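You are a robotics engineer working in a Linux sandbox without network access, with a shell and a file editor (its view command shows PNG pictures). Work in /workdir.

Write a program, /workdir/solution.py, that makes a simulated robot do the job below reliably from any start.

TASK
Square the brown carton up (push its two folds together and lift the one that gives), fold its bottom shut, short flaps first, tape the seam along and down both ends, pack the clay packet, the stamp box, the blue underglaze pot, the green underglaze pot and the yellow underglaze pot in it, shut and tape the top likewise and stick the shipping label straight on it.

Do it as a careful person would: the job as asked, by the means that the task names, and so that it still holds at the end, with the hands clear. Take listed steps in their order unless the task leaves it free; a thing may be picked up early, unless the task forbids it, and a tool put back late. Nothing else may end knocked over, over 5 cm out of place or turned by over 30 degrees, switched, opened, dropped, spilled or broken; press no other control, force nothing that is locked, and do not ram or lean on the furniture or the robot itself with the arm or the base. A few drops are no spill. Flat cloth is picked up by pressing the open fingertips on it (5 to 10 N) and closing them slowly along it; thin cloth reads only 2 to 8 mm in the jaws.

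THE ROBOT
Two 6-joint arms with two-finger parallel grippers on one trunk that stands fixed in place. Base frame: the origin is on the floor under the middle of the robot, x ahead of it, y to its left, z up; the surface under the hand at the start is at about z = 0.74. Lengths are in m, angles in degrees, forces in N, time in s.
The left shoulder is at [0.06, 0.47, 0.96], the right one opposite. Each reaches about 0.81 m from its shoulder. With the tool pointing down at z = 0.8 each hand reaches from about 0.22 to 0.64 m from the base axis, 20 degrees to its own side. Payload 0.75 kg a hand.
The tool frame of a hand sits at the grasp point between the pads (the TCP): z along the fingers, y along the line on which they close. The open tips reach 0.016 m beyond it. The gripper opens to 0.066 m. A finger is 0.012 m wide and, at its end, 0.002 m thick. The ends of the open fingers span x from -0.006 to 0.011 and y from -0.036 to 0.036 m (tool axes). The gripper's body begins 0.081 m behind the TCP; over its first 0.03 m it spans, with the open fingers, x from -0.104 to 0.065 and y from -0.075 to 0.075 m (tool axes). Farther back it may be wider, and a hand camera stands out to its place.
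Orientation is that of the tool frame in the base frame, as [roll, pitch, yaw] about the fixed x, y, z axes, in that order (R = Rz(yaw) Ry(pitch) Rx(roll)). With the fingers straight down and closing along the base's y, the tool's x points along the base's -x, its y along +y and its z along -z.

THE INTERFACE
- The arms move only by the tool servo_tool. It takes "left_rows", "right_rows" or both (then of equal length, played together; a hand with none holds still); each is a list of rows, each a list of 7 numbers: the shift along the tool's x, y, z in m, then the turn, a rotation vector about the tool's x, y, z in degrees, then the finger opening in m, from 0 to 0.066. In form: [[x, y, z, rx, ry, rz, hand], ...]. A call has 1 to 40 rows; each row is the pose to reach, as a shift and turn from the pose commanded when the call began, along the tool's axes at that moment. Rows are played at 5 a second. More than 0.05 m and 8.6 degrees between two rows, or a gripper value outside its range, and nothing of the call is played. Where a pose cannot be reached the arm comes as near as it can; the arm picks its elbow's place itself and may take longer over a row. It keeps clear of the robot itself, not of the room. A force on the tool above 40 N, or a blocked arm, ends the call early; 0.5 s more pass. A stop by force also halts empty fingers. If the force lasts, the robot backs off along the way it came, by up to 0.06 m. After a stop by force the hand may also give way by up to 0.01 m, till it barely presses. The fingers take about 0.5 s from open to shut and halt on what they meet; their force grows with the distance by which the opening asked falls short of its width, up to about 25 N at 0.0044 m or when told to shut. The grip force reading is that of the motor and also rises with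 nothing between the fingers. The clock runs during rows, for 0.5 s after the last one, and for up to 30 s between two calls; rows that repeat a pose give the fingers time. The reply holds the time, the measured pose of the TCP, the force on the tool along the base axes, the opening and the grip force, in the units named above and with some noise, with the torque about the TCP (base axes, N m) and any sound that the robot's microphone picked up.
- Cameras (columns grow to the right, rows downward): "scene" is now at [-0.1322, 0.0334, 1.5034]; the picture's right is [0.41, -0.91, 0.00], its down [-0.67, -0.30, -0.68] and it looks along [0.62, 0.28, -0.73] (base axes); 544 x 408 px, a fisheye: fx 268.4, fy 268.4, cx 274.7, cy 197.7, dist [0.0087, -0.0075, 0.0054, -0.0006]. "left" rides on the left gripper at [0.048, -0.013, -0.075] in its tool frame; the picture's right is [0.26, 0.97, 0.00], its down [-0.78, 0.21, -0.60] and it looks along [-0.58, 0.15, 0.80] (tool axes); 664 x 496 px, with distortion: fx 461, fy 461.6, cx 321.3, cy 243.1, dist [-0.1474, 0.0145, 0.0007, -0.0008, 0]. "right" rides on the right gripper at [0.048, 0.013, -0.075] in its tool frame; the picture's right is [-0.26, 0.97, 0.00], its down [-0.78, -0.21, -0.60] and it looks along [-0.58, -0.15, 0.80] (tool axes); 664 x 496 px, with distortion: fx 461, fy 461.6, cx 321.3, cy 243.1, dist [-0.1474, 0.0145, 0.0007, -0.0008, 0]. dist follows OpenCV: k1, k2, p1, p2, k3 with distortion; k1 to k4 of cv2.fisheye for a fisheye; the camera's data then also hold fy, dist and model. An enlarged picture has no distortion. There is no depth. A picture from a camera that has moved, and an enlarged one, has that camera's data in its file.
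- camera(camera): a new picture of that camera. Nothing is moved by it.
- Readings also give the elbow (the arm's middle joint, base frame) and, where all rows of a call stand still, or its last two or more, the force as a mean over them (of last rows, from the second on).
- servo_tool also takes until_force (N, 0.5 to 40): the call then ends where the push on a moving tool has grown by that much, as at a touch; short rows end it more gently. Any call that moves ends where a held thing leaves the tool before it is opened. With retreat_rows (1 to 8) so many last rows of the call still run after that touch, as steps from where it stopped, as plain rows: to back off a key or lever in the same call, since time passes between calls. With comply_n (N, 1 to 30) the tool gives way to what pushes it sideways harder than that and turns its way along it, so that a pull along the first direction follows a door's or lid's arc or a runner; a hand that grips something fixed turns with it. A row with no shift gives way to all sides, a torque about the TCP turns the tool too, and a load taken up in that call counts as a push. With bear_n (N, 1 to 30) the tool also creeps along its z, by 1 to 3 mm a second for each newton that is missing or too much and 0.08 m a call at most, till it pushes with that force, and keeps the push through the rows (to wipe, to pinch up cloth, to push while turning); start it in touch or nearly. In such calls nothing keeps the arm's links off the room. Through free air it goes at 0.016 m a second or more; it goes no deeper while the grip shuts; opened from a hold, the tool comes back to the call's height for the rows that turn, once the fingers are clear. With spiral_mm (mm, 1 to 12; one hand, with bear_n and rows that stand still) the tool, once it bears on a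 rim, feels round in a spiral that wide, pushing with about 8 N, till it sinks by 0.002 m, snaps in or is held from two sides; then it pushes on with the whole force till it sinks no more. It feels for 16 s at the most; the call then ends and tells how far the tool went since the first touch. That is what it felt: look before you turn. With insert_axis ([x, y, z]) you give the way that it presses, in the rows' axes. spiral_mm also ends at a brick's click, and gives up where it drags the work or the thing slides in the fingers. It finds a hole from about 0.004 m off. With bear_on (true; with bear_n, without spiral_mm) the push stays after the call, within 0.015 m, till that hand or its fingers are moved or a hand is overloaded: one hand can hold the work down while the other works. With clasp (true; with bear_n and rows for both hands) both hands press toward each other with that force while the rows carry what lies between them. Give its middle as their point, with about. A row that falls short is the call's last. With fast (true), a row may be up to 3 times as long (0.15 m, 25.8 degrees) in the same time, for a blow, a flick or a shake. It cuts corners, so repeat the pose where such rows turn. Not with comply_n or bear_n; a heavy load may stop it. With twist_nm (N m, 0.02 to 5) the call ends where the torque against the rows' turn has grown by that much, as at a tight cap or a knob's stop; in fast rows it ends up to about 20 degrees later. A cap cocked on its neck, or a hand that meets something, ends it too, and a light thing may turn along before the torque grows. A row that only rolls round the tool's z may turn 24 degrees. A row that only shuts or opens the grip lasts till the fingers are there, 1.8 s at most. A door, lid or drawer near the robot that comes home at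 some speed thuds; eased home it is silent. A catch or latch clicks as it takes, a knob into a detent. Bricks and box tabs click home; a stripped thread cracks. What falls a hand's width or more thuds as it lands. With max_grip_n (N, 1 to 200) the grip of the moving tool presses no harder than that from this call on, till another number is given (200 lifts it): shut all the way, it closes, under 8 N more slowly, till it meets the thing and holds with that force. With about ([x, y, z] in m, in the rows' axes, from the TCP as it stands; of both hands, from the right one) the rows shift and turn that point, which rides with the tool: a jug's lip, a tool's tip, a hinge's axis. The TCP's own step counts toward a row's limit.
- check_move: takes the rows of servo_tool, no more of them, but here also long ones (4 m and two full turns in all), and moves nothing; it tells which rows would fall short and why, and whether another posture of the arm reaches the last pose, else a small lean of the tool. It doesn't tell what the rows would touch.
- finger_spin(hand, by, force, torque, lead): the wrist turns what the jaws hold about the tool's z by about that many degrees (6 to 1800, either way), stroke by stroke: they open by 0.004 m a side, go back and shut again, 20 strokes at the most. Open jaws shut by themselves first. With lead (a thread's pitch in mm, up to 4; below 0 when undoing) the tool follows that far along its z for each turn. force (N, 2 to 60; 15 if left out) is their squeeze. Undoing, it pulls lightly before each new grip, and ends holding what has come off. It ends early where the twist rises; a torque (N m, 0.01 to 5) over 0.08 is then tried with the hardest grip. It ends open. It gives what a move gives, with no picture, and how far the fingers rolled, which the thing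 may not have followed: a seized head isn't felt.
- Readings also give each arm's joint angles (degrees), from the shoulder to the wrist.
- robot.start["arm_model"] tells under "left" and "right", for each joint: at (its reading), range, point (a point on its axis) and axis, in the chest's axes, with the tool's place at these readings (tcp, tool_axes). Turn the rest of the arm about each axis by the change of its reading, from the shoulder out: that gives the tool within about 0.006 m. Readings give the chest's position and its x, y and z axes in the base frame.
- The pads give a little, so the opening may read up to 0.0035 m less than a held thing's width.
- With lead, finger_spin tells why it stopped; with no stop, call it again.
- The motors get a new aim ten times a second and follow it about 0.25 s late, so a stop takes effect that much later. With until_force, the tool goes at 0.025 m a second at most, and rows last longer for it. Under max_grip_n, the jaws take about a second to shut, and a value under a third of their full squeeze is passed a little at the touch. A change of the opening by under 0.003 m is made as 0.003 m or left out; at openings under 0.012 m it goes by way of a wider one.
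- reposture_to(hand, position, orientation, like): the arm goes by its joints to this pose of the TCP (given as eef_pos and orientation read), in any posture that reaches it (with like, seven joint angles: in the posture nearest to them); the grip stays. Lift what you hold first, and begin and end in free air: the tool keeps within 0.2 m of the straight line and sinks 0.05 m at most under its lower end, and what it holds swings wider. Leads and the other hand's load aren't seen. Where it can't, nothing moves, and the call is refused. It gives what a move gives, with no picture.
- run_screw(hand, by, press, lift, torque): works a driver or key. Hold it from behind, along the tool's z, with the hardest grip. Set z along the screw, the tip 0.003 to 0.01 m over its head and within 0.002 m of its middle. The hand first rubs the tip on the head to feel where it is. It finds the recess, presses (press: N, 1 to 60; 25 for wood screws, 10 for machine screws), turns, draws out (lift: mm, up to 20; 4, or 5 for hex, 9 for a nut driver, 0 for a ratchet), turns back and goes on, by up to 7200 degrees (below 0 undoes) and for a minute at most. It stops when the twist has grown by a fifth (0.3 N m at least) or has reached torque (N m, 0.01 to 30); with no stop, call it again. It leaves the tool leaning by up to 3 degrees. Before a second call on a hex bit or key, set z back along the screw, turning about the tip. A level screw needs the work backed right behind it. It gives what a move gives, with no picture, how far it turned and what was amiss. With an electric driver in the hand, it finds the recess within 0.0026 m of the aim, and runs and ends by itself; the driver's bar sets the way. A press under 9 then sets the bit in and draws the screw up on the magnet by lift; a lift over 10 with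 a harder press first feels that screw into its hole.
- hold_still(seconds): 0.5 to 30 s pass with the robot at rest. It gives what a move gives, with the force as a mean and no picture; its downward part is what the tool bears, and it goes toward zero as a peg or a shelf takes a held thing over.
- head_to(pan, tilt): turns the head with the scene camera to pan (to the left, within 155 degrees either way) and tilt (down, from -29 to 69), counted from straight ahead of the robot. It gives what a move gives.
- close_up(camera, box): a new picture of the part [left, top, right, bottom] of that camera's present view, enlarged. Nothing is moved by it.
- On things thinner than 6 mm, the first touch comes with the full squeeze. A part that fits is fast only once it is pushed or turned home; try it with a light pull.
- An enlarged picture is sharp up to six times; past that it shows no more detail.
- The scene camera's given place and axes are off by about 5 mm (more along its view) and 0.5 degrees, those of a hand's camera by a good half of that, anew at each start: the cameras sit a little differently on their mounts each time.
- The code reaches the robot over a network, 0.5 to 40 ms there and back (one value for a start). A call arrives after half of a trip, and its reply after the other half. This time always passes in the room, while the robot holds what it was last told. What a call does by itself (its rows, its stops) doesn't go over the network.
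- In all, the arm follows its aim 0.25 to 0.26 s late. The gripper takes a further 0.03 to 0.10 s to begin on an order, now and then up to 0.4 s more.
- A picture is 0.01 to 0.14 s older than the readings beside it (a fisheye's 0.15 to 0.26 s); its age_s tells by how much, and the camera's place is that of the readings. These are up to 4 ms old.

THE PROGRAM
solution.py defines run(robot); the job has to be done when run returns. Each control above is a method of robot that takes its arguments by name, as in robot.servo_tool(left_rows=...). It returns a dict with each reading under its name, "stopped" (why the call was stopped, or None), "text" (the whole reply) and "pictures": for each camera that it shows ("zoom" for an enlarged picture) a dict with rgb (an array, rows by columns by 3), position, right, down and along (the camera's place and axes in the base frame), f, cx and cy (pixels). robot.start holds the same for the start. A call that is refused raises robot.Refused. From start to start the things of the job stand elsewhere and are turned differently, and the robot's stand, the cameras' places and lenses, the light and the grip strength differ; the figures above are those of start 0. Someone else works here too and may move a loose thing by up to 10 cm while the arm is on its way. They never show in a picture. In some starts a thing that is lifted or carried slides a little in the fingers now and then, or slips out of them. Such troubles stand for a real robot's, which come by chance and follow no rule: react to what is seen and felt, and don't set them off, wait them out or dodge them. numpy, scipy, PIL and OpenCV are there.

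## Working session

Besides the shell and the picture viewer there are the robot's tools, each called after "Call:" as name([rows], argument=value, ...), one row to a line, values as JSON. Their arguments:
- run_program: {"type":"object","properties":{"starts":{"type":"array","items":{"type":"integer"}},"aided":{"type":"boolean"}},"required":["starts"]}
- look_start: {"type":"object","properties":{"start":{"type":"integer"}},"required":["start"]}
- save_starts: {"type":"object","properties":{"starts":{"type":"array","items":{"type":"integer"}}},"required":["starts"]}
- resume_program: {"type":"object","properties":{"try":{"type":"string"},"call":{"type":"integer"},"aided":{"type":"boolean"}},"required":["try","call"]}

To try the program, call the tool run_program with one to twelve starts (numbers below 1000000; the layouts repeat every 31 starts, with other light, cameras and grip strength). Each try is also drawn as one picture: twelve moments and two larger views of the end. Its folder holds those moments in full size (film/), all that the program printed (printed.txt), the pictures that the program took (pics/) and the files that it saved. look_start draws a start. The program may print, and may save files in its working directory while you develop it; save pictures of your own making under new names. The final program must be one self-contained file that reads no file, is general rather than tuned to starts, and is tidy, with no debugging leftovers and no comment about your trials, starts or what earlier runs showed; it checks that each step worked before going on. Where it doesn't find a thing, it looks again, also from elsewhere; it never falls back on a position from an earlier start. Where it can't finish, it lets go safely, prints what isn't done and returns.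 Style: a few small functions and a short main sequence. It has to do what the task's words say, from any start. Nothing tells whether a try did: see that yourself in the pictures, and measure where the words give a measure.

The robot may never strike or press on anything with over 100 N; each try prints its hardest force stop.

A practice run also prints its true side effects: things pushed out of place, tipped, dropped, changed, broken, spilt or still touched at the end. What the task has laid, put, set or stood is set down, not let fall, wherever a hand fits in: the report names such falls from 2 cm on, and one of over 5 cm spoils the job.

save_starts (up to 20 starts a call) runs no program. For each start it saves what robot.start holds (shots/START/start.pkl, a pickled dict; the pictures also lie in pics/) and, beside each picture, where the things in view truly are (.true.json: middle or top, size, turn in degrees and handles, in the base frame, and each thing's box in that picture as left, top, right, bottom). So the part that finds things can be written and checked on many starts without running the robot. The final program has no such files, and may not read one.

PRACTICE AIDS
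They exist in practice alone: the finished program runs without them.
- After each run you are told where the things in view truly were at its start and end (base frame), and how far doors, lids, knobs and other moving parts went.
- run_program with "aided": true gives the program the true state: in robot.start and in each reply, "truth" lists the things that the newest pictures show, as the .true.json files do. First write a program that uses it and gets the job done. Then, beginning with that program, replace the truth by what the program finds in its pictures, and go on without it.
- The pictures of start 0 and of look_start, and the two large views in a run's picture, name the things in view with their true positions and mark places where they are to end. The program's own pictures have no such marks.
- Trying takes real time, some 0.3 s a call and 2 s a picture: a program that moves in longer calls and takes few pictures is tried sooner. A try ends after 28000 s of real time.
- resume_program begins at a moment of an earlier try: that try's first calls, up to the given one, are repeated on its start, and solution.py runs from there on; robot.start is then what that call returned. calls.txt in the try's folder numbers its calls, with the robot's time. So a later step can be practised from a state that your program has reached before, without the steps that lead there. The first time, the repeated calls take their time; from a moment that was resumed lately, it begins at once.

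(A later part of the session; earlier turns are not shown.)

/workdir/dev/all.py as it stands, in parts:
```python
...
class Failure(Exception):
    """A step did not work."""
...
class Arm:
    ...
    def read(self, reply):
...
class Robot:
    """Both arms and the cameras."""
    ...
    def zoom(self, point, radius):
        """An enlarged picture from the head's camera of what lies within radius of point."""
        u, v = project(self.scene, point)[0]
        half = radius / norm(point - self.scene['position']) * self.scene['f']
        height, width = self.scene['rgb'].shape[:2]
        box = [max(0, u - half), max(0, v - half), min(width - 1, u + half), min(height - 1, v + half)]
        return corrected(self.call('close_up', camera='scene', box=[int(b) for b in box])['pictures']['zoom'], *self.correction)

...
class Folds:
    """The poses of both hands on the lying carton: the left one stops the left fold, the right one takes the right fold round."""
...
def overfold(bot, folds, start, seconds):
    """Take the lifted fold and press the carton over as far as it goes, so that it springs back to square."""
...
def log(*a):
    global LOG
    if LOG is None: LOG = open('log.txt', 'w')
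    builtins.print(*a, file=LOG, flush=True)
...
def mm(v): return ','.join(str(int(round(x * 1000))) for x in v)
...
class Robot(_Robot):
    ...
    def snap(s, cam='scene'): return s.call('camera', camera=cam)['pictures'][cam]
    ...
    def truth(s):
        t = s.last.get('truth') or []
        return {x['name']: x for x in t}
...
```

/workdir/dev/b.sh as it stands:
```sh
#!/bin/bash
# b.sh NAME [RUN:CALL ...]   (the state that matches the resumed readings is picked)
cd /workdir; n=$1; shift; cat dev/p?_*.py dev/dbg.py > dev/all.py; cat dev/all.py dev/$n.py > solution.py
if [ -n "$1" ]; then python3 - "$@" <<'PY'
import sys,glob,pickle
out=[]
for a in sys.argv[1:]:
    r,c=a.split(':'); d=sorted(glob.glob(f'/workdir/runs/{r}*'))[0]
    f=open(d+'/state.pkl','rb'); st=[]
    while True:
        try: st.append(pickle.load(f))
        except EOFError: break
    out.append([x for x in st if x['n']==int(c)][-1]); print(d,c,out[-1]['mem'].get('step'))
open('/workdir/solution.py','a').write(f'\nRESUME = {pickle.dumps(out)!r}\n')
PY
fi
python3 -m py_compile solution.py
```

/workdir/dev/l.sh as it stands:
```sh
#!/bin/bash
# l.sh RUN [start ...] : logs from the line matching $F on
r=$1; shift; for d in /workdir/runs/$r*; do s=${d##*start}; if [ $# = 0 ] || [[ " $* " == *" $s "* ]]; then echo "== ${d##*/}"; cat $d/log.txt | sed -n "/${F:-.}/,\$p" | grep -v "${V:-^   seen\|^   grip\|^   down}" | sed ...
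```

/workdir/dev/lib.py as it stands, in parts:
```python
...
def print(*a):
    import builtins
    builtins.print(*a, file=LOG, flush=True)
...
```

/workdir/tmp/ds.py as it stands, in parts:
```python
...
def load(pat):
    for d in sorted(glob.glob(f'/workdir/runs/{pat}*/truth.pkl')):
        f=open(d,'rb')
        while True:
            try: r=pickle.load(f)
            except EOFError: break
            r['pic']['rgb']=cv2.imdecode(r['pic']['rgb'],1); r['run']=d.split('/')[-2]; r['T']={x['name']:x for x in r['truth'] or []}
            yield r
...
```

Call:
resume_program(try="109_start12", call=142, aided=true)

```text
start 12: the program ran to its end; ended at 312 s after 19 calls; force stops 0; side effects: carton right is still touched; picture: runs/110_start12/film.png
truly, at the start (base frame, m): brown carton middle [0.484, -0.243, 0.742], turned -64.0 degrees; clay packet middle [0.481, 0.167, 0.759], turned 13.0 degrees; brown carton inside top [0.439, -0.265, 0.818], turned -64.0 degrees; stamp box middle [0.433, 0.038, 0.756], turned 73.0 degrees; blue underglaze pot middle [0.4, 0.151, 0.763], turned 177.0 degrees; green underglaze pot middle [0.613, 0.151, 0.763], turned 28.0 degrees; yellow underglaze pot middle [0.489, -0.061, 0.763], turned -2.0 degrees; shipping label middle [0.582, 0.003, 0.815], turned -91.0 degrees; brown carton left bottom flap middle [0.388, -0.251, 0.748], turned to 0.0 degrees (shut 90.0, open 0.0); brown carton front bottom flap middle [0.4, -0.284, 0.742], turned to 0.0 degrees (shut 90.0, open 0.0); brown carton left wall middle [0.469, -0.211, 0.748], turned to 2.0 degrees (shut 90.0, open 0.0); brown carton back bottom flap middle [0.465, -0.419, 0.751], turned to 0.0 degrees (shut 90.0, open 0.0); brown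 carton back wall middle [0.549, -0.378, 0.751], turned to 178.0 degrees (shut 90.0, open 0.0); brown carton left top flap middle [0.55, -0.172, 0.748], turned to 0.0 degrees (shut 90.0, open 0.0); brown carton front top flap middle [0.568, -0.202, 0.742], turned to 0.0 degrees (shut 90.0, open 0.0); label feeder middle [0.608, 0.002, 0.777], turned -91.0 degrees
truly, at the end (base frame, m): brown carton middle [0.359, -0.182, 0.772], turned -89.0 degrees; clay packet middle [0.36, 0.542, 0.759], turned 96.0 degrees; brown carton inside top [0.311, -0.162, 0.848], turned -89.0 degrees; stamp box middle [0.276, 0.452, 0.756], turned 96.0 degrees; blue underglaze pot middle [0.272, 0.541, 0.763], turned 177.0 degrees; green underglaze pot middle [0.438, 0.364, 0.763], turned 31.0 degrees; yellow underglaze pot middle [0.436, 0.541, 0.763], turned -1.0 degrees; shipping label middle [0.582, 0.003, 0.815], turned -91.0 degrees; brown carton back wall middle [0.362, -0.126, 0.915], turned to 83.8 degrees (shut 90.0, open 0.0); brown carton right wall middle [0.363, -0.261, 0.874], turned to 96.2 degrees (shut 90.0, open 0.0); brown carton right top flap middle [0.453, -0.26, 0.871], turned to -0.2 degrees (shut 90.0, open 0.0); brown carton back top flap middle [0.456, -0.124, 0.912], turned to 0.4 degrees (shut 90.0, open 0.0); brown carton right bottom flap middle [0.274, -0.263, 0.876], turned to -0.4 degrees (shut 90.0, open 0.0); brown carton back bottom flap middle [0.269, -0.127, 0.918], turned to 0.4 degrees (shut 90.0, open 0.0); brown carton front top flap middle [0.453, -0.18, 0.77], turned to 1.3 degrees (shut 90.0, open 0.0); brown carton front bottom flap middle [0.265, -0.183, 0.775], turned to -0.1 degrees (shut 90.0, open 0.0)
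truly, parts that move: brown carton left bottom flap turns from 90 (shut) to 0 (open) degrees: 0 at the start, 0 to 0.1 on the way, 0.1 at the end; brown carton front bottom flap turns from 90 (shut) to 0 (open) degrees: 0 at the start, -0.1 to 0.1 on the way, -0.1 at the end; brown carton left wall turns from 90 (shut) to 0 (open) degrees: 2 at the start, 2 to 135.1 on the way, 108.8 at the end; brown carton back bottom flap turns from 90 (shut) to 0 (open) degrees: 0 at the start, 0 to 0.4 on the way, 0.4 at the end; brown carton back wall turns from 90 (shut) to 0 (open) degrees: 178 at the start, 45 to 178 on the way, 83.8 at the end; brown carton left top flap turns from 90 (shut) to 0 (open) degrees: 0 at the start, 0 to 0.2 on the way, 0.1 at the end; brown carton front top flap turns from 90 (shut) to 0 (open) degrees: 0 at the start, -0.1 to 2.7 on the way, 1.3 at the end; brown carton back top flap turns from 90 (shut) to 0 (open) degrees: 0 at the start, 0 to 0.4 on the way, 0.4 at the end
```

```bash
cd /workdir && W=260 dev/l.sh 110; python3 dev/m.py 110 4 400 right
```

```text
== 110_start12
143 L p383,130,884 e3,4,-2 r1,0,0 f-5,3,0 w0 | R p378,-304,966 e1,-1,-2 r-1,0,0 f0,0,3 w66 |
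144 L p383,118,778 e3,-2,2 r0,0,0 f-1,2,2 w0 | R p378,-299,857 e1,-1,-1 r0,0,0 f0,-1,2 w66 |
145 L p380,90,753 e0,4,-3 r0,0,0 f-4,7,2 w0 | R p378,-260,839 e0,2,2 r0,0,0 f-4,-4,5 w22 |
146 L p378,89,751 e-2,0,-2 r0,0,0 f-1,7,8 w0 | R p388,-112,917 e10,10,27 r3,-2,-2 f0,-3,26 w58 |
147 L p376,133,751 e-3,-6,-2 r0,0,-1 f2,-4,-2 w0 | R p389,-104,918 e11,9,28 r3,-2,-2 f-1,-3,26 w62 |
      ('left wall', '379,92,818', 96.2) ('back wall', '380,-12,894', 83.8) ('right wall', '382,-132,818', 96.2)
149 L p379,226,841 e-2,-2,-1 r0,0,0 f4,-2,-3 w0 | R p389,-99,918 e11,10,28 r3,-2,-2 f-1,-2,25 w62 |
      ('back wall', '380,-8,894', 82.3) ('right wall', '381,-130,818', 97.7) ('left wall', '379,94,818', 97.7)
151 L p379,238,851 e-2,-1,-2 r0,1,0 f4,-1,-3 w0 | R p385,-38,877 e6,3,22 r2,-1,0 f-6,-10,21 w65 |
      ('back wall', '371,42,854', 45.0) ('right wall', '373,-122,800', 135.0) ('left wall', '367,100,798', 135.0)
153 R p385,-38,877 e6,3,21 r1,-1,0 f-5,-8,32 w64 |
      ('back wall', '371,42,853', 45.0) ('right wall', '373,-122,800', 135.1) ('left wall', '367,100,797', 135.1)
156 R p377,-75,885 e-2,5,4 r0,-1,1 f3,6,4 w65 |
      ('back wall', '364,9,860', 48.9) ('right wall', '367,-151,803', 131.1) ('left wall', '361,71,801', 131.1)
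158 R p378,-168,922 e0,2,-2 r0,0,0 f4,3,-2 w66 |
      ('back wall', '368,-77,892', 71.2) ('right wall', '367,-216,827', 108.8) ('left wall', '365,7,814', 108.8)
160 R p375,-215,968 e-2,1,-2 r0,0,0 f1,1,-3 w66 |
      ('back wall', '362,-126,915', 83.8) ('right wall', '363,-261,874', 96.2)
/workdir/runs/110_start12 8
```

View /workdir/tmp/m.png

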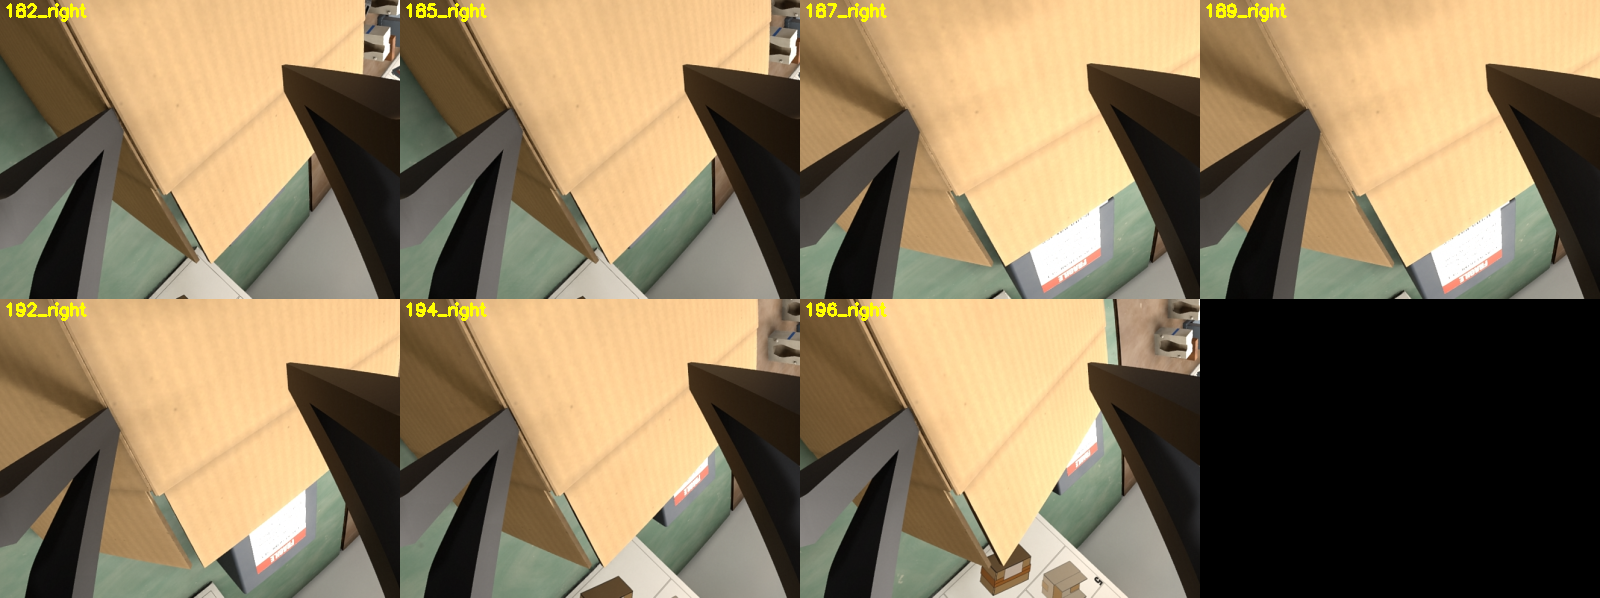

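```bash
cd /workdir; cat > dev/e25.py <<'E'
def main(b):
    b.quiet=False; B=b.bench
    play=Robot.play
    def p2(s,steps,options):
        for i in range(0,len(steps),6):
            r=play(s,steps[i:i+6],options)
            s.snap('right'); T=s.truth(); log('     ',*[(k[13:],mm(t['centre']),t.get('now')) for k,t in T.items() if k.endswith('right wall')])
        return r
    f=Robot.fly
    def fly(s,*a): f(s,*a); s.k=getattr(s,'k',0)+1; Robot.play=p2 if s.k==2 else play
    Robot.fly=fly
    def an(s): raise Failure('x')
    Robot.angles=an
    overfold(b, Folds(b, B.tube), B.tube.angle, 5)
E
dev/b.sh e25 109_start12:142
```

```text
/workdir/runs/109_start12 142 open
```

Call:
resume_program(try="109_start12", call=142, aided=true)

```text
start 12: the program ran to its end; ended at 296 s after 14 calls; force stops 0; side effects: carton right is still touched; carton back is still touched; carton left is still touched; picture: runs/111_start12/film.png
truly, at the start (base frame, m): brown carton middle [0.484, -0.243, 0.742], turned -64.0 degrees; clay packet middle [0.481, 0.167, 0.759], turned 13.0 degrees; brown carton inside top [0.439, -0.265, 0.818], turned -64.0 degrees; stamp box middle [0.433, 0.038, 0.756], turned 73.0 degrees; blue underglaze pot middle [0.4, 0.151, 0.763], turned 177.0 degrees; green underglaze pot middle [0.613, 0.151, 0.763], turned 28.0 degrees; yellow underglaze pot middle [0.489, -0.061, 0.763], turned -2.0 degrees; shipping label middle [0.582, 0.003, 0.815], turned -91.0 degrees; brown carton left bottom flap middle [0.388, -0.251, 0.748], turned to 0.0 degrees (shut 90.0, open 0.0); brown carton front bottom flap middle [0.4, -0.284, 0.742], turned to 0.0 degrees (shut 90.0, open 0.0); brown carton left wall middle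 [0.469, -0.211, 0.748], turned to 2.0 degrees (shut 90.0, open 0.0); brown carton back bottom flap middle [0.465, -0.419, 0.751], turned to 0.0 degrees (shut 90.0, open 0.0); brown carton back wall middle [0.549, -0.378, 0.751], turned to 178.0 degrees (shut 90.0, open 0.0); brown carton left top flap middle [0.55, -0.172, 0.748], turned to 0.0 degrees (shut 90.0, open 0.0); brown carton front top flap middle [0.568, -0.202, 0.742], turned to 0.0 degrees (shut 90.0, open 0.0); label feeder middle [0.608, 0.002, 0.777], turned -91.0 degrees
truly, at the end (base frame, m): brown carton middle [0.375, -0.033, 0.742], turned -92.0 degrees; clay packet middle [0.36, 0.542, 0.759], turned 96.0 degrees; brown carton inside top [0.325, -0.032, 0.819], turned -92.0 degrees; stamp box middle [0.276, 0.452, 0.756], turned 96.0 degrees; blue underglaze pot middle [0.272, 0.541, 0.763], turned 177.0 degrees; green underglaze pot middle [0.438, 0.364, 0.763], turned 31.0 degrees; yellow underglaze pot middle [0.436, 0.541, 0.763], turned -1.0 degrees; shipping label middle [0.582, 0.003, 0.815], turned -91.0 degrees; brown carton left wall middle [0.378, 0.082, 0.82], turned to 93.1 degrees (shut 90.0, open 0.0); brown carton right wall middle [0.372, -0.141, 0.819], turned to 93.1 degrees (shut 90.0, open 0.0); brown carton back wall middle [0.375, -0.026, 0.896], turned to 86.9 degrees (shut 90.0, open 0.0); brown carton right top flap middle [0.461, -0.144, 0.819], turned to 0.0 degrees (shut 90.0, open 0.0); brown carton left top flap middle [0.468, 0.08, 0.82], turned to 0.1 degrees (shut 90.0, open 0.0); brown carton left bottom flap middle [0.288, 0.085, 0.819], turned to 0.1 degrees (shut 90.0, open 0.0); brown carton right bottom flap middle [0.282, -0.139, 0.818], turned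 to -0.4 degrees (shut 90.0, open 0.0); brown carton back top flap middle [0.468, -0.029, 0.896], turned to 0.4 degrees (shut 90.0, open 0.0)
truly, parts that move: brown carton left bottom flap turns from 90 (shut) to 0 (open) degrees: 0 at the start, 0 to 0.1 on the way, 0.1 at the end; brown carton front bottom flap turns from 90 (shut) to 0 (open) degrees: 0 at the start, 0 to 0 on the way, 0 at the end; brown carton left wall turns from 90 (shut) to 0 (open) degrees: 2 at the start, 2 to 93.1 on the way, 93.1 at the end; brown carton back bottom flap turns from 90 (shut) to 0 (open) degrees: 0 at the start, 0 to 0.4 on the way, 0.4 at the end; brown carton back wall turns from 90 (shut) to 0 (open) degrees: 178 at the start, 86.9 to 178 on the way, 86.9 at the end; brown carton left top flap turns from 90 (shut) to 0 (open) degrees: 0 at the start, 0 to 0.1 on the way, 0.1 at the end; brown carton front top flap turns from 90 (shut) to 0 (open) degrees: 0 at the start, 0 to 0.2 on the way, 0.2 at the end; brown carton right bottom flap turns from 90 (shut) to 0 (open) degrees: -0.4 at the start, -0.4 to -0.4 on the way, -0.4 at the end
```

```bash
cd /workdir && W=260 dev/l.sh 111; python3 dev/m.py 111 4 400 right
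```

```text
== 111_start12
143 L p383,130,883 e3,4,-3 r1,0,0 f-5,3,0 w0 | R p379,-304,966 e2,-1,-2 r-1,0,0 f0,0,3 w66 |
144 L p383,118,778 e3,-2,2 r0,0,0 f-1,2,2 w0 | R p377,-298,856 e0,-1,-1 r0,0,0 f0,-1,3 w66 |
145 L p379,103,755 e0,2,-1 r0,0,1 f-4,2,2 w0 | R p376,-261,839 e-1,1,1 r0,0,0 f-4,-1,3 w66 |
      ('right wall', '378,-207,784', 33.5)
147 L p377,85,754 e-2,0,-2 r0,0,0 f-4,4,1 w0 | R p376,-258,838 e-1,4,0 r0,0,0 f-2,-2,0 w22 |
      ('right wall', '378,-201,789', 38.6)
149 L p376,81,754 e-4,-6,-1 r0,0,-1 f0,0,1 w0 | R p374,-232,860 e-3,5,-2 r0,1,1 f1,-1,-4 w29 |
      ('right wall', '376,-193,802', 52.5)
151 L p375,84,753 e-4,-4,-2 r0,-1,-1 f0,0,1 w0 | R p376,-194,879 e-2,3,-2 r0,0,1 f0,-2,-3 w41 |
      ('right wall', '376,-174,812', 67.1)
153 L p376,85,752 e-4,-4,-2 r0,0,-1 f1,2,3 w0 | R p374,-151,884 e-4,1,-5 r0,1,0 f-3,-4,1 w54 |
      ('right wall', '374,-154,818', 83.2)
155 L p376,85,752 e-4,-4,-1 r0,0,-1 f3,-1,2 w0 | R p375,-123,882 e-3,-1,-8 r-1,1,0 f-1,-4,5 w62 |
      ('right wall', '372,-141,819', 93.1)
FAILURE x [('main', 2014), ('overfold', 990), ('an', 2012)]
/workdir/runs/111_start12 8
```

View /workdir/tmp/m.png

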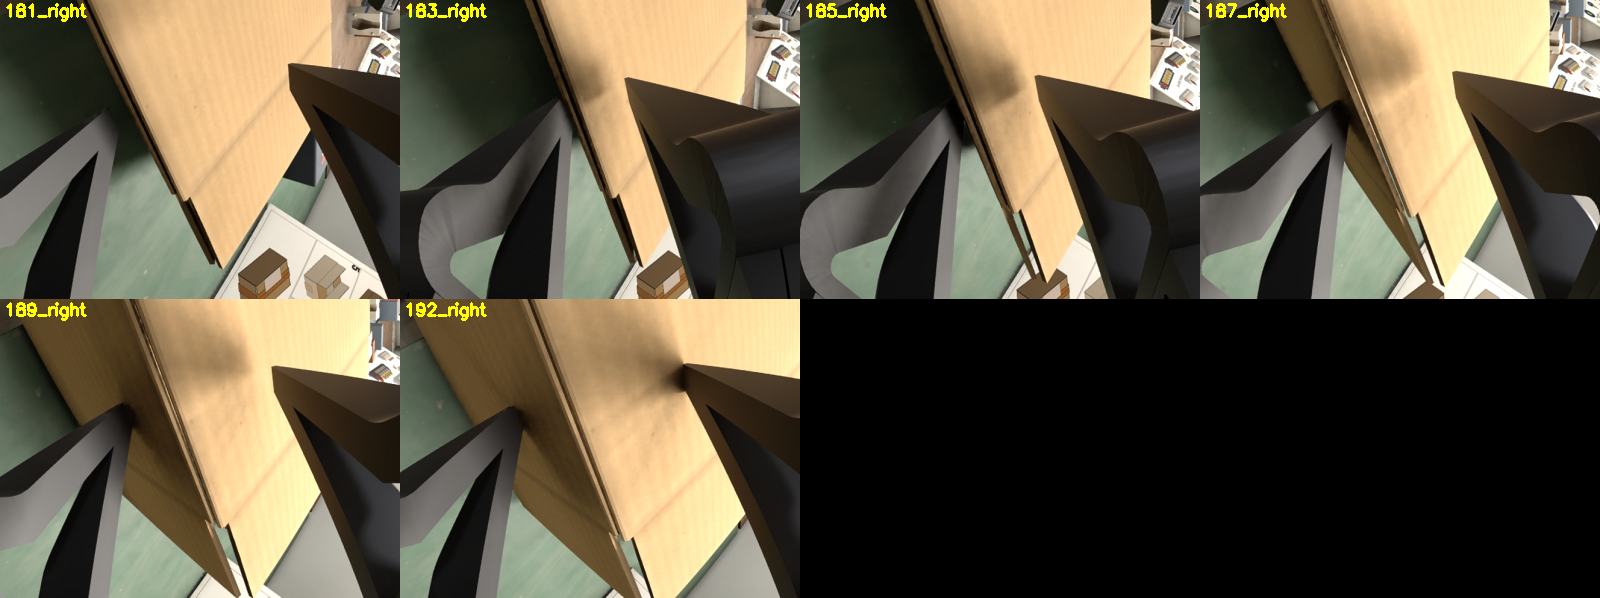

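```bash
cd /workdir && F='## label' W=220 Q=1 dev/l.sh 109 20 7 10; ls runs/109_start20/pics | tail -24 | grep png | tr '\n' ' '
```

```text
== 109_start10
## label 463
   score 0.126 93,93,87,93
464 box 392,-98,851 138 skew 1 err 2,2 -1,-2 93,93,87,93 bt=90 rt=95
   L ('547,133,821', -116.0, 0, [0.815, 0.827], 'tool', '24,16,28') tip 511,151,825 e 3,-2,8 w 46
   L ('508,155,930', -115.0, 45, [0.892, 0.969], 'tool', '28,-12,31') tip 481,168,962 e -1,2,-3 w 0
   L ('424,-88,919', -131.0, 46, [0.88, 0.958], 'tool', '28,-12,31') tip 401,-69,950 e -1,2,-4 w 0
   label ('-5,1,-221', (1.0), (0.85))
   L ('426,-90,922', -131.0, 46, [0.884, 0.961], 'tool', '28,-12,31') tip 403,-70,954 e 1,1,0 w 0
   label ('0,3,-221', (1.5), (0.85))
   L ('408,-79,865', -131.0, 1, [0.855, 0.875], 'tool', '25,16,29') tip 377,-51,870 e 4,-2,7 w 0
   L ('406,-77,856', -131.0, 0, [0.854, 0.857], 'tool', '102,-48,112') tip 326,-7,974 e 1,0,0 w 142
   score 0.17 98,85,100,91
493 box 390,-96,851 138 skew 1 err 2,1 -1,-1 98,85,100,91 bt=90 rt=94
   L ('406,-77,855', -131.0, 0, [0.854, 0.855], 'tool', '-105,-544,219') tip 298,470,1064 e -2,1,0 w 660
   stuck 2,28 0.8 0.84
== 109_start20
## label 486
   score 0.123 92,93,86,92
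487 box 397,-100,851 138 skew 1 err 2,2 -1,-2 92,93,86,92 bt=90 rt=94
   L ('548,111,818', -106.0, 0, [0.815, 0.82], 'tool', '22,21,27') tip 509,124,818 e 1,0,1 w 112
   ! 493 stick_label>take_label stopped in row 13 (left hand): the arm was blocked (hand on something outside)
493 L p467,147,856 e0,0,0 r0,0,0 f-2,1,-2 w8 q26,28,115,-65,-37,-25 |
   L ('519,126,836', -98.0, 17, [0.817, 0.856], 'tool', '33,20,29') tip 473,135,848 e 0,0,0 w 82
   ! 494 stick_label>aim_label>swing>fly stopped in row 6 (left hand): the held thing left the tool
494 L p459,60,902 e0,0,0 r0,0,0 f-3,0,0 w1 q34,30,102,-77,-38,-12 |
   L ('456,-69,926', -102.0, 45, [0.882, 0.971], 'tool', '56,-9,11') tip 407,-72,957 e 0,0,3 w 9
   label ('24,12,-221', (26.7), (0.74))
   L ('446,-99,925', -129.0, 45, [0.88, 0.97], 'tool', '55,-9,9') tip 402,-81,955 e 2,0,0 w 9
   label ('8,0,-221', (-10.7), (0.75))
   L ('430,-86,864', -123.0, 9, [0.854, 0.873], 'tool', '55,22,2') tip 377,-59,865 e 4,-2,2 w 38
   L ('429,-85,855', -123.0, 0, [0.854, 0.855], 'tool', '151,-47,65') tip 326,-14,972 e 1,1,-2 w 137
   score 0.161 99,76,98,89
518 box 397,-100,851 138 skew 1 err 2,2 -1,-1 99,76,98,89 bt=90 rt=94
   L ('429,-85,855', -123.0, 0, [0.854, 0.855], 'tool', '-128,-549,224') tip 298,469,1065 e -2,-1,1 w 655
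   stuck -14,35 9.3 0.69
== 109_start7
## label 463
   score 0.111 93,93,87,94
464 box 395,-95,851 141 skew 1 err 0,1 0,-2 93,93,87,94 bt=90 rt=95
   L ('592,272,824', -66.0, 0, [0.815, 0.832], 'tool', '28,11,26') tip 557,255,833 e 8,0,15 w 5
   L ('545,262,925', -67.0, 44, [0.886, 0.964], 'tool', '33,-16,29') tip 520,247,961 e -1,2,-4 w 3
   L ('444,-77,913', -126.0, 44, [0.874, 0.953], 'tool', '45,-13,29') tip 406,-64,951 e 2,2,-4 w 0
   label ('1,5,-221', (10.7), (0.81))
   L ('440,-83,916', -126.0, 44, [0.876, 0.955], 'tool', '44,-13,29') tip 403,-70,954 e 2,1,-1 w 0
   label ('4,0,-221', (10.2), (0.81))
   L ('420,-73,865', -127.0, 2, [0.854, 0.875], 'tool', '37,13,28') tip 379,-51,876 e 6,-4,13 w 3
   L ('419,-71,857', -127.0, 0, [0.854, 0.859], 'tool', '114,-41,109') tip 324,-8,974 e 1,-1,-1 w 143
   score 0.158 98,81,97,85
493 box 394,-95,851 140 skew 1 err 0,0 -1,-1 98,81,97,85 bt=90 rt=95
   L ('418,-71,855', -127.0, 0, [0.854, 0.856], 'tool', '-117,-536,224') tip 301,470,1067 e 0,1,3 w 660
   stuck -3,34 2.7 0.79
510_zoom.png 512_zoom.png 538_zoom.png 539_zoom.png 540_zoom.png 545_zoom.png 550_zoom.png 553_zoom.png 555_zoom.png 562_zoom.png 572_zoom.png 573_zoom.png 
```

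```bash
cd /workdir && python3 - <<'E'
import cv2,numpy as np,glob
def last(s,idx):
    fs=sorted(glob.glob(f'runs/109_start{s}/pics/*zoom.png')); return [fs[i] for i in idx]
fs=last(20,[-8,-7,-6,-1])+last(7,[-7,-6,-3,-1])
ims=[cv2.imread(f) for f in fs]
ims=[cv2.putText(cv2.resize(i,(450,int(450*i.shape[0]/i.shape[1]))),f[5:16]+f[-12:-9],(4,16),0,.55,(0,255,255),2) for i,f in zip(ims,fs)]
H=max(i.shape[0] for i in ims); ims=[np.pad(i,((0,H-i.shape[0]),(0,0),(0,0))) for i in ims]
cv2.imwrite('tmp/m.png',np.vstack([np.hstack(ims[:4]),np.hstack(ims[4:])]))
E
```

```text
(no output)
```

View /workdir/tmp/m.png

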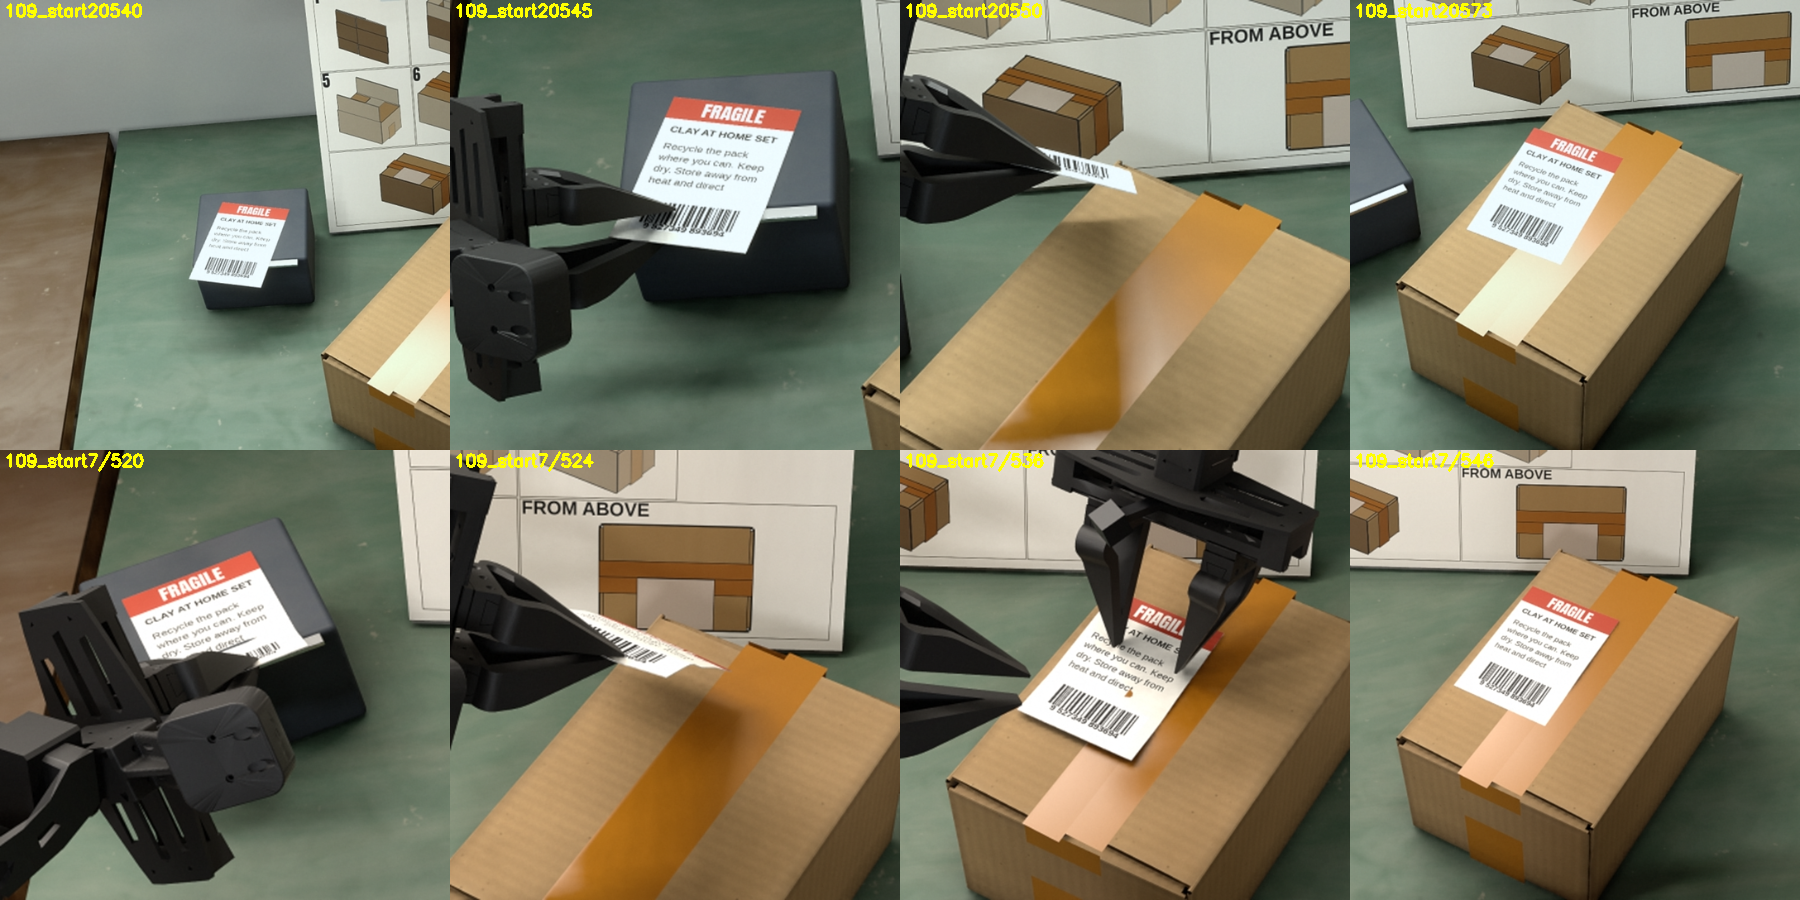

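```bash
cd /workdir && for s in 7 10 20; do echo == $s; grep -h -A14 "^124,22" runs/109_start$s/log.txt | grep -v "^170\|gun\|score\|box\|strip\|^--\|##\|^   T\|clasp" | sed 's/seal>.*>go //' | cut -c1-110; done;  python3 - <<'E'
import cv2,numpy as np,glob,re
ims=[]
for s in (7,10,20):
    L=open(f'runs/109_start{s}/log.txt').read()
    fs=sorted(glob.glob(f'runs/109_start{s}/pics/*zoom.png'))
    import pickle
    f=open(f'runs/109_start{s}/truth.pkl','rb'); R={}
    while 1:
        try: r=pickle.load(f)
        except EOFError: break
        R[r['n']]=r
    for m in re.finditer(r'strip.*\n.*\n(\d+) box',L):
        i=cv2.imdecode(R[int(m[1])]['pic']['rgb'],1)[...,::-1]; h,w=i.shape[:2]; i=i[int(h*.4):int(h*.85),int(w*.15):int(w*.6)]
        ims.append(cv2.putText(cv2.resize(i,(400,400),interpolation=cv2.INTER_CUBIC),f'{s} {m[1]}',(4,16),0,.55,(0,255,255),2))
cv2.imwrite('tmp/m.png',np.vstack([np.hstack(ims[0::2]),np.hstack(ims[1::2])]))
E
```

```text
== 7
124,22 30 pv 6 1 true 125,-10,19 be 28 ln 6 f -6,-5,-5 l:112,-7,-60
137,12 28 pv 6 0 true 138,-8,10 be 26 ln 7 f -5,-4,-4 l:111,-9,-60
137,-7 24 pv 6 1 true 139,-10,-9 be 23 ln 6 f -6,-4,-3 l:111,-10,-60
127,-9 23 pv 6 1 true 130,-7,-17 be 21 ln 7 f 9,6,-5 l:111,-10,-60
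   ! 201 heard: rip
126,-14 23,-6 pv 5 2 true 125,-11,-16 be 21 ln 5 f 13,6,-5 l:110,-11,-60
   ! 202 heard: rip
126,-50 23,-6 pv 4 3 true 125,-12,-48 be 23 ln 5 f 6,-1,-1 l:110,-11,-60
126,-47 45,-6 pv 4 7 true 125,-17,-56 be 47 ln 1 f 11,6,-4 l:109,-12,-60
   ! 204 heard: snap
126,-47 60,-4 pv 4 7 true 134,-14,-54 be 63 ln -1 f 8,6,-2 l:109,-12,-60
124,22 30 pv 0 0 true 117,-9,21 be 28 ln 3 f -6,-4,-4 l:111,0,-57
137,12 28 pv 0 0 true 131,-9,11 be 26 ln 3 f -6,-4,-3 l:111,0,-57
137,-7 24 pv 1 0 true 132,-7,-9 be 23 ln 4 f -6,-5,-3 l:111,0,-57
127,-9 23 pv 0 0 true 125,-7,-11 be 21 ln 3 f 5,3,-5 l:111,0,-57
   ! 448 heard: rip
126,-14 23,-6 pv -3 5 true 126,-19,-24 be 25 ln 0 f 10,3,-8 l:110,1,-57
126,-50 23,-6 pv -4 7 true 126,-23,-57 be 26 ln -1 f 5,-2,-1 l:110,1,-57
   ! 450 heard: snap
126,-47 45,-6 pv -6 11 true 133,-30,-62 be 52 ln -6 f 9,6,-7 l:110,1,-57
126,-47 60,-4 pv -7 11 true 142,-28,-51 be 67 ln -8 f 8,4,-3 l:110,1,-57
== 10
124,22 30 pv -6 2 true 112,-11,21 be 28 ln 6 f -6,-4,-5 l:111,-6,-60
137,12 28 pv -6 2 true 126,-11,10 be 26 ln 6 f -6,-4,-4 l:112,-7,-60
137,-7 24 pv -6 2 true 128,-9,-9 be 23 ln 6 f 0,0,-3 l:112,-7,-60
   ! 200 heard: rip
127,-9 23 pv -6 3 true 128,-10,-15 be 23 ln 6 f 9,5,-5 l:111,-8,-60
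   ! 201 heard: rip
126,-14 23,-6 pv -8 8 true 123,-18,-25 be 26 ln 3 f 13,4,-5 l:108,-12,-60
   ! 202 heard: rip
126,-50 23,-6 pv -9 9 true 123,-21,-56 be 26 ln 2 f 7,-1,-1 l:108,-12,-60
   ! 203 heard: snap
126,-47 45,-6 pv -9 11 true 125,-23,-58 be 49 ln 0 f 11,4,-7 l:108,-12,-60
126,-47 60,-4 pv -9 12 true 134,-21,-51 be 66 ln -2 f 9,4,-3 l:108,-12,-60
124,22 30 pv -5 3 true 117,-5,20 be 31 ln 6 f -4,-4,-4 l:111,-1,-57
137,12 28 pv -5 2 true 127,-4,12 be 28 ln 6 f -5,-4,-2 l:109,-2,-57
137,-7 24 pv -5 2 true 128,-5,-8 be 24 ln 5 f -5,-5,-2 l:109,-2,-57
127,-9 23 pv -5 3 true 125,-4,-12 be 24 ln 6 f 7,3,-6 l:109,-2,-57
   ! 448 heard: rip
126,-14 23,-6 pv -7 7 true 124,-11,-21 be 27 ln 4 f 12,3,-7 l:109,-2,-57
   ! 449 heard: rip
126,-50 23,-6 pv -8 8 true 122,-14,-52 be 27 ln 3 f 7,0,-1 l:108,-2,-57
   ! 450 heard: snap
126,-47 45,-6 pv -7 10 true 123,-16,-54 be 50 ln 0 f 10,5,-7 l:108,-2,-57
126,-47 60,-4 pv -7 10 true 132,-14,-49 be 66 ln -2 f 8,4,-3 l:108,-2,-57
== 20
124,22 30 pv -1 0 true 130,-18,8 be 28 ln 5 f -6,-4,-5 l:112,-5,-60
137,12 28 pv -1 1 true 145,-16,-3 be 27 ln 6 f -7,-4,-4 l:112,-6,-60
137,-7 24 pv -1 1 true 144,-17,-22 be 23 ln 5 f -6,-4,-4 l:112,-6,-60
127,-9 23 pv -1 1 true 134,-15,-28 be 21 ln 5 f 6,4,-6 l:112,-6,-60
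   ! 230 heard: rip
126,-14 23,-6 pv -4 4 true 128,-20,-33 be 24 ln 3 f 11,5,-6 l:112,-6,-60
126,-50 23,-6 pv -5 6 true 128,-27,-66 be 25 ln 1 f 6,0,-2 l:112,-6,-60
   ! 232 heard: snap
126,-47 45,-6 pv -5 9 true 129,-28,-68 be 49 ln -2 f 8,4,-5 l:112,-6,-60
126,-47 60,-4 pv -5 9 true 141,-25,-59 be 64 ln -3 f 9,6,-2 l:112,-6,-60
124,22 30 pv 1 1 true 122,-10,21 be 28 ln 4 f -5,-3,-3 l:111,-2,-57
137,12 28 pv 1 0 true 133,-10,12 be 25 ln 4 f -5,-4,-4 l:111,-2,-57
137,-7 24 pv 1 1 true 134,-9,-7 be 21 ln 4 f -6,-3,-2 l:111,-2,-57
127,-9 23 pv 1 1 true 126,-9,-11 be 21 ln 4 f 5,4,-6 l:110,-2,-57
   ! 471 heard: rip
126,-14 23,-6 pv -6 7 true 125,-29,-28 be 26 ln -2 f 10,5,-8 l:110,-2,-57
126,-50 23,-6 pv -7 8 true 126,-32,-59 be 26 ln -3 f 3,-2,-1 l:110,-2,-57
   ! 473 heard: snap
126,-47 45,-6 pv -8 11 true 130,-37,-62 be 51 ln -7 f 8,5,-7 l:109,-3,-57
126,-47 60,-4 pv -9 12 true 142,-35,-53 be 66 ln -9 f 7,5,-3 l:109,-3,-57
```

View /workdir/tmp/m.png

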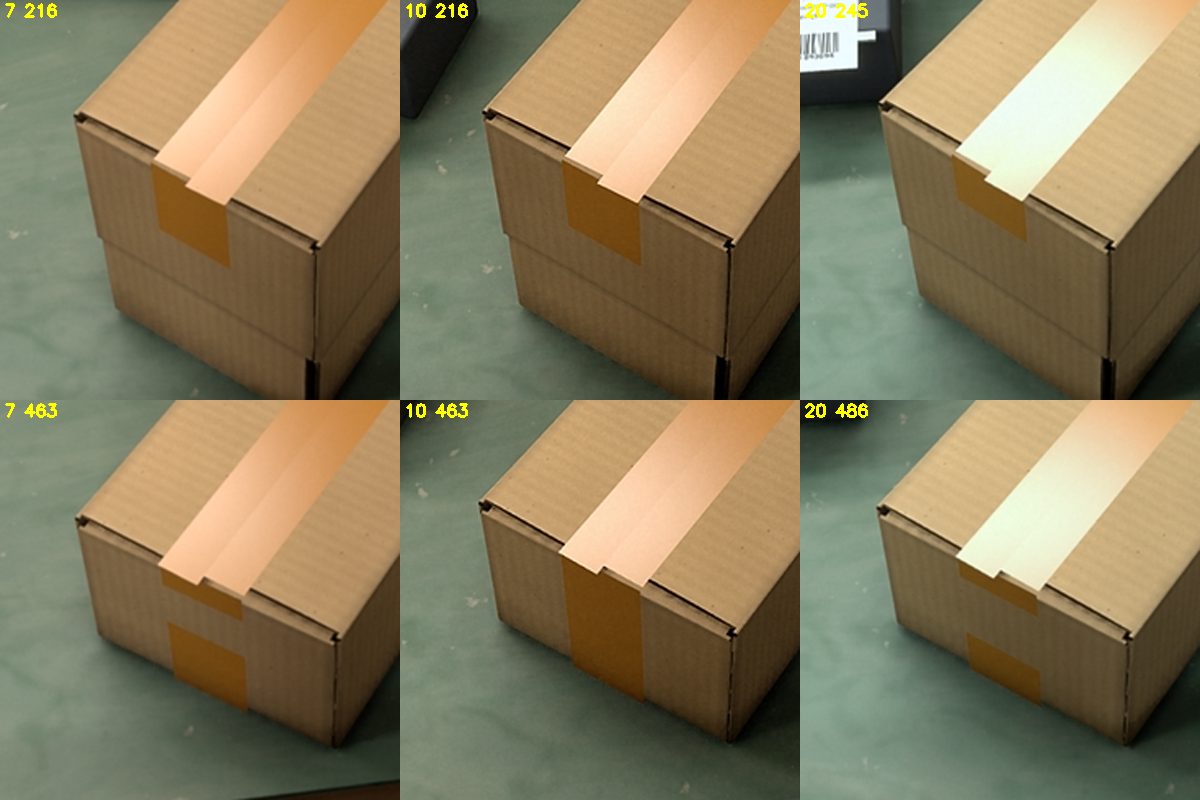

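```bash
cd /workdir && python3 - <<'E'
import glob,re
for d in sorted(glob.glob('runs/*')):
    if int(d[5:8])<95: continue
    try: L=open(d+'/log.txt').read().split('\n')
    except Exception: continue
    row=[]
    for l in L:
        m=re.match(r'(-?\d+),(-?\d+) ([-\d,]+) pv (-?\d+) (-?\d+) true (-?\d+),(-?\d+),(-?\d+) be (-?\d+) ln (-?\d+)',l)
        if not m: continue
        a,z=int(m[1]),int(m[2]); p=int(m[3].split(',')[0])
        if 120<a<140 and z<0 and p<40: row.append(f"{a},{z}{'P' if ',' in m[3] else ''}: pv{m[4]} s{m[7]} l{m[10]}")
        elif row: print(d[5:].replace('_start',':'),' | '.join(row[-4:]),f'|| s{m[7]} l{m[10]}'); row=[]
E
```

```text
101:5 134,-12: pv8 s3 l-4 | 125,-14: pv8 s3 l-5 | 125,-18P: pv6 s-2 l-7 | 125,-45P: pv2 s-15 l-11 || s-26 l-14
102:22 134,-12: pv3 s-21 l-1 | 125,-14: pv3 s-21 l-1 | 125,-18P: pv3 s-24 l-4 | 125,-45P: pv1 s-26 l-5 || s-30 l-5
103:22 136,-14: pv-4 s-3 l-5 | 126,-16: pv-4 s-3 l-5 | 126,-20P: pv-4 s-6 l-6 | 126,-45P: pv-6 s-10 l-8 || s-16 l-10
104:22 137,-14: pv1 s-1 l-1 | 126,-16: pv2 s0 l1 | 126,-20P: pv1 s-3 l0 | 126,-45P: pv1 s-3 l0 || s-9 l-3
105:0 137,-14: pv5 s-16 l2 | 126,-16: pv6 s-12 l2 | 126,-20P: pv5 s-15 l0 | 126,-45P: pv4 s-17 l-1 || s-33 l-11
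105:2 137,-14: pv8 s-8 l9 | 126,-16: pv8 s-8 l9 | 126,-20P: pv7 s-12 l7 | 126,-45P: pv6 s-13 l7 || s-15 l5
105:2 137,-14: pv8 s-10 l11 | 126,-16: pv9 s-10 l11 | 126,-20P: pv8 s-12 l11 | 126,-45P: pv7 s-16 l9 || s-16 l8
105:2 137,-14: pv4 s4 l14 | 126,-16: pv6 s6 l16 | 126,-20P: pv7 s7 l18 | 126,-45P: pv4 s19 l17 || s19 l16
105:7 137,-14: pv8 s-10 l3 | 126,-16: pv8 s-8 l2 | 126,-20P: pv8 s-9 l1 | 126,-45P: pv7 s-10 l1 || s-10 l-2
106:0 137,-14: pv8 s-8 l-2 | 126,-16: pv8 s-8 l-1 | 126,-20P: pv6 s-12 l-3 | 126,-45P: pv1 s-29 l-9 || s-33 l-10
106:0 137,-14: pv1 s-2 l-7 | 126,-16: pv1 s-2 l-8 | 126,-20P: pv-3 s-13 l-13 | 126,-45P: pv-8 s-31 l-19 || s-37 l-22
106:21 137,-14: pv-2 s-7 l-2 | 126,-16: pv-1 s-5 l-1 | 126,-20P: pv-7 s-23 l-7 | 126,-45P: pv-10 s-32 l-11 || s-38 l-13
106:21 137,-14: pv4 s6 l-1 | 126,-16: pv4 s5 l0 | 126,-20P: pv4 s4 l-1 | 126,-45P: pv3 s2 l-2 || s-2 l-3
109:10 137,-7: pv-6 s-9 l6 | 127,-9: pv-6 s-10 l6 | 126,-14P: pv-8 s-18 l3 | 126,-50P: pv-9 s-21 l2 || s-23 l0
109:10 137,-7: pv-5 s-5 l5 | 127,-9: pv-5 s-4 l6 | 126,-14P: pv-7 s-11 l4 | 126,-50P: pv-8 s-14 l3 || s-16 l0
109:2 137,-7: pv29 s108 l25 | 127,-9: pv29 s107 l26 | 126,-14P: pv29 s105 l26 | 126,-50P: pv29 s111 l26 || s122 l32
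109:20 137,-7: pv-1 s-17 l5 | 127,-9: pv-1 s-15 l5 | 126,-14P: pv-4 s-20 l3 | 126,-50P: pv-5 s-27 l1 || s-28 l-2
109:20 137,-7: pv1 s-9 l4 | 127,-9: pv1 s-9 l4 | 126,-14P: pv-6 s-29 l-2 | 126,-50P: pv-7 s-32 l-3 || s-37 l-7
109:7 137,-7: pv6 s-10 l6 | 127,-9: pv6 s-7 l7 | 126,-14P: pv5 s-11 l5 | 126,-50P: pv4 s-12 l5 || s-17 l1
109:7 137,-7: pv1 s-7 l4 | 127,-9: pv0 s-7 l3 | 126,-14P: pv-3 s-19 l0 | 126,-50P: pv-4 s-23 l-1 || s-30 l-6
```

```bash
cd /workdir && cat > tmp/mv.py <<'E'
import pickle,glob,sys,numpy as np
for d in sorted(sum([glob.glob(f'runs/{r}*') for r in sys.argv[2:]],[])):
    f=open(d+'/truth.pkl','rb'); last={}; out=[]
    while 1:
        try: r=pickle.load(f)
        except Exception: break
        for t in r['truth'] or []:
            if any(w in t['name'] for w in sys.argv[1].split(',')):
                v=np.r_[np.array(t['centre'])*1000,t['yaw']]; k=t['name']
                if k in last and (abs(v-last[k][1])[:3].max()>2.5 or abs(v-last[k][1])[3]>2): out.append(f"{k[:8]} {last[k][0]}-{r['n']}:{(v-last[k][1]).round().astype(int).tolist()}")
                last[k]=(r['n'],v)
    print(d[5:],*out[:4])
E
python3 tmp/mv.py "shipping,feeder,leaflet" 105 106 109; grep -n "^##" runs/109_start20/log.txt | tr '\n' ' '
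```

```text
105_start0
105_start12
105_start2
105_start21
105_start7
106_start0 shipping 489-493:[2, -1, 10, 0] shipping 493-497:[-225, -290, 100, -17] shipping 497-500:[-5, -4, 0, -12] shipping 500-502:[-26, 5, -60, 0]
106_start12
106_start2
106_start21 shipping 495-499:[4, 2, 10, 3] shipping 499-503:[-152, -133, 97, -45] shipping 503-506:[5, 6, -1, 0] shipping 506-508:[-8, 12, -54, 1]
106_start7
109_start10 shipping 465-469:[1, -1, 6, 0] shipping 469-473:[-123, -221, 98, -15] shipping 473-476:[2, -2, 3, 0] shipping 476-478:[-18, 11, -57, 0]
109_start12
109_start2
109_start20 shipping 256-264:[3, 10, 0, -14] shipping 488-492:[0, 0, 3, 0] shipping 492-497:[-92, -180, 108, 4] label fe 492-497:[-53, -11, 0, 24]
109_start7 shipping 465-469:[2, 1, 9, 2] shipping 469-473:[-148, -349, 89, -60] shipping 473-476:[-4, -6, 3, 0] shipping 476-478:[-20, 10, -51, -1]
1:## clear 7 24:## open 82 33:## stand 123 35:## bring 130 40:## spread 139 43:## short 145 47:## long 153 122:## flip 245 131:## flare 253 145:## pack 299 180:## back 378 185:## short2 390 189:## long2 399 260:## label 486 
```

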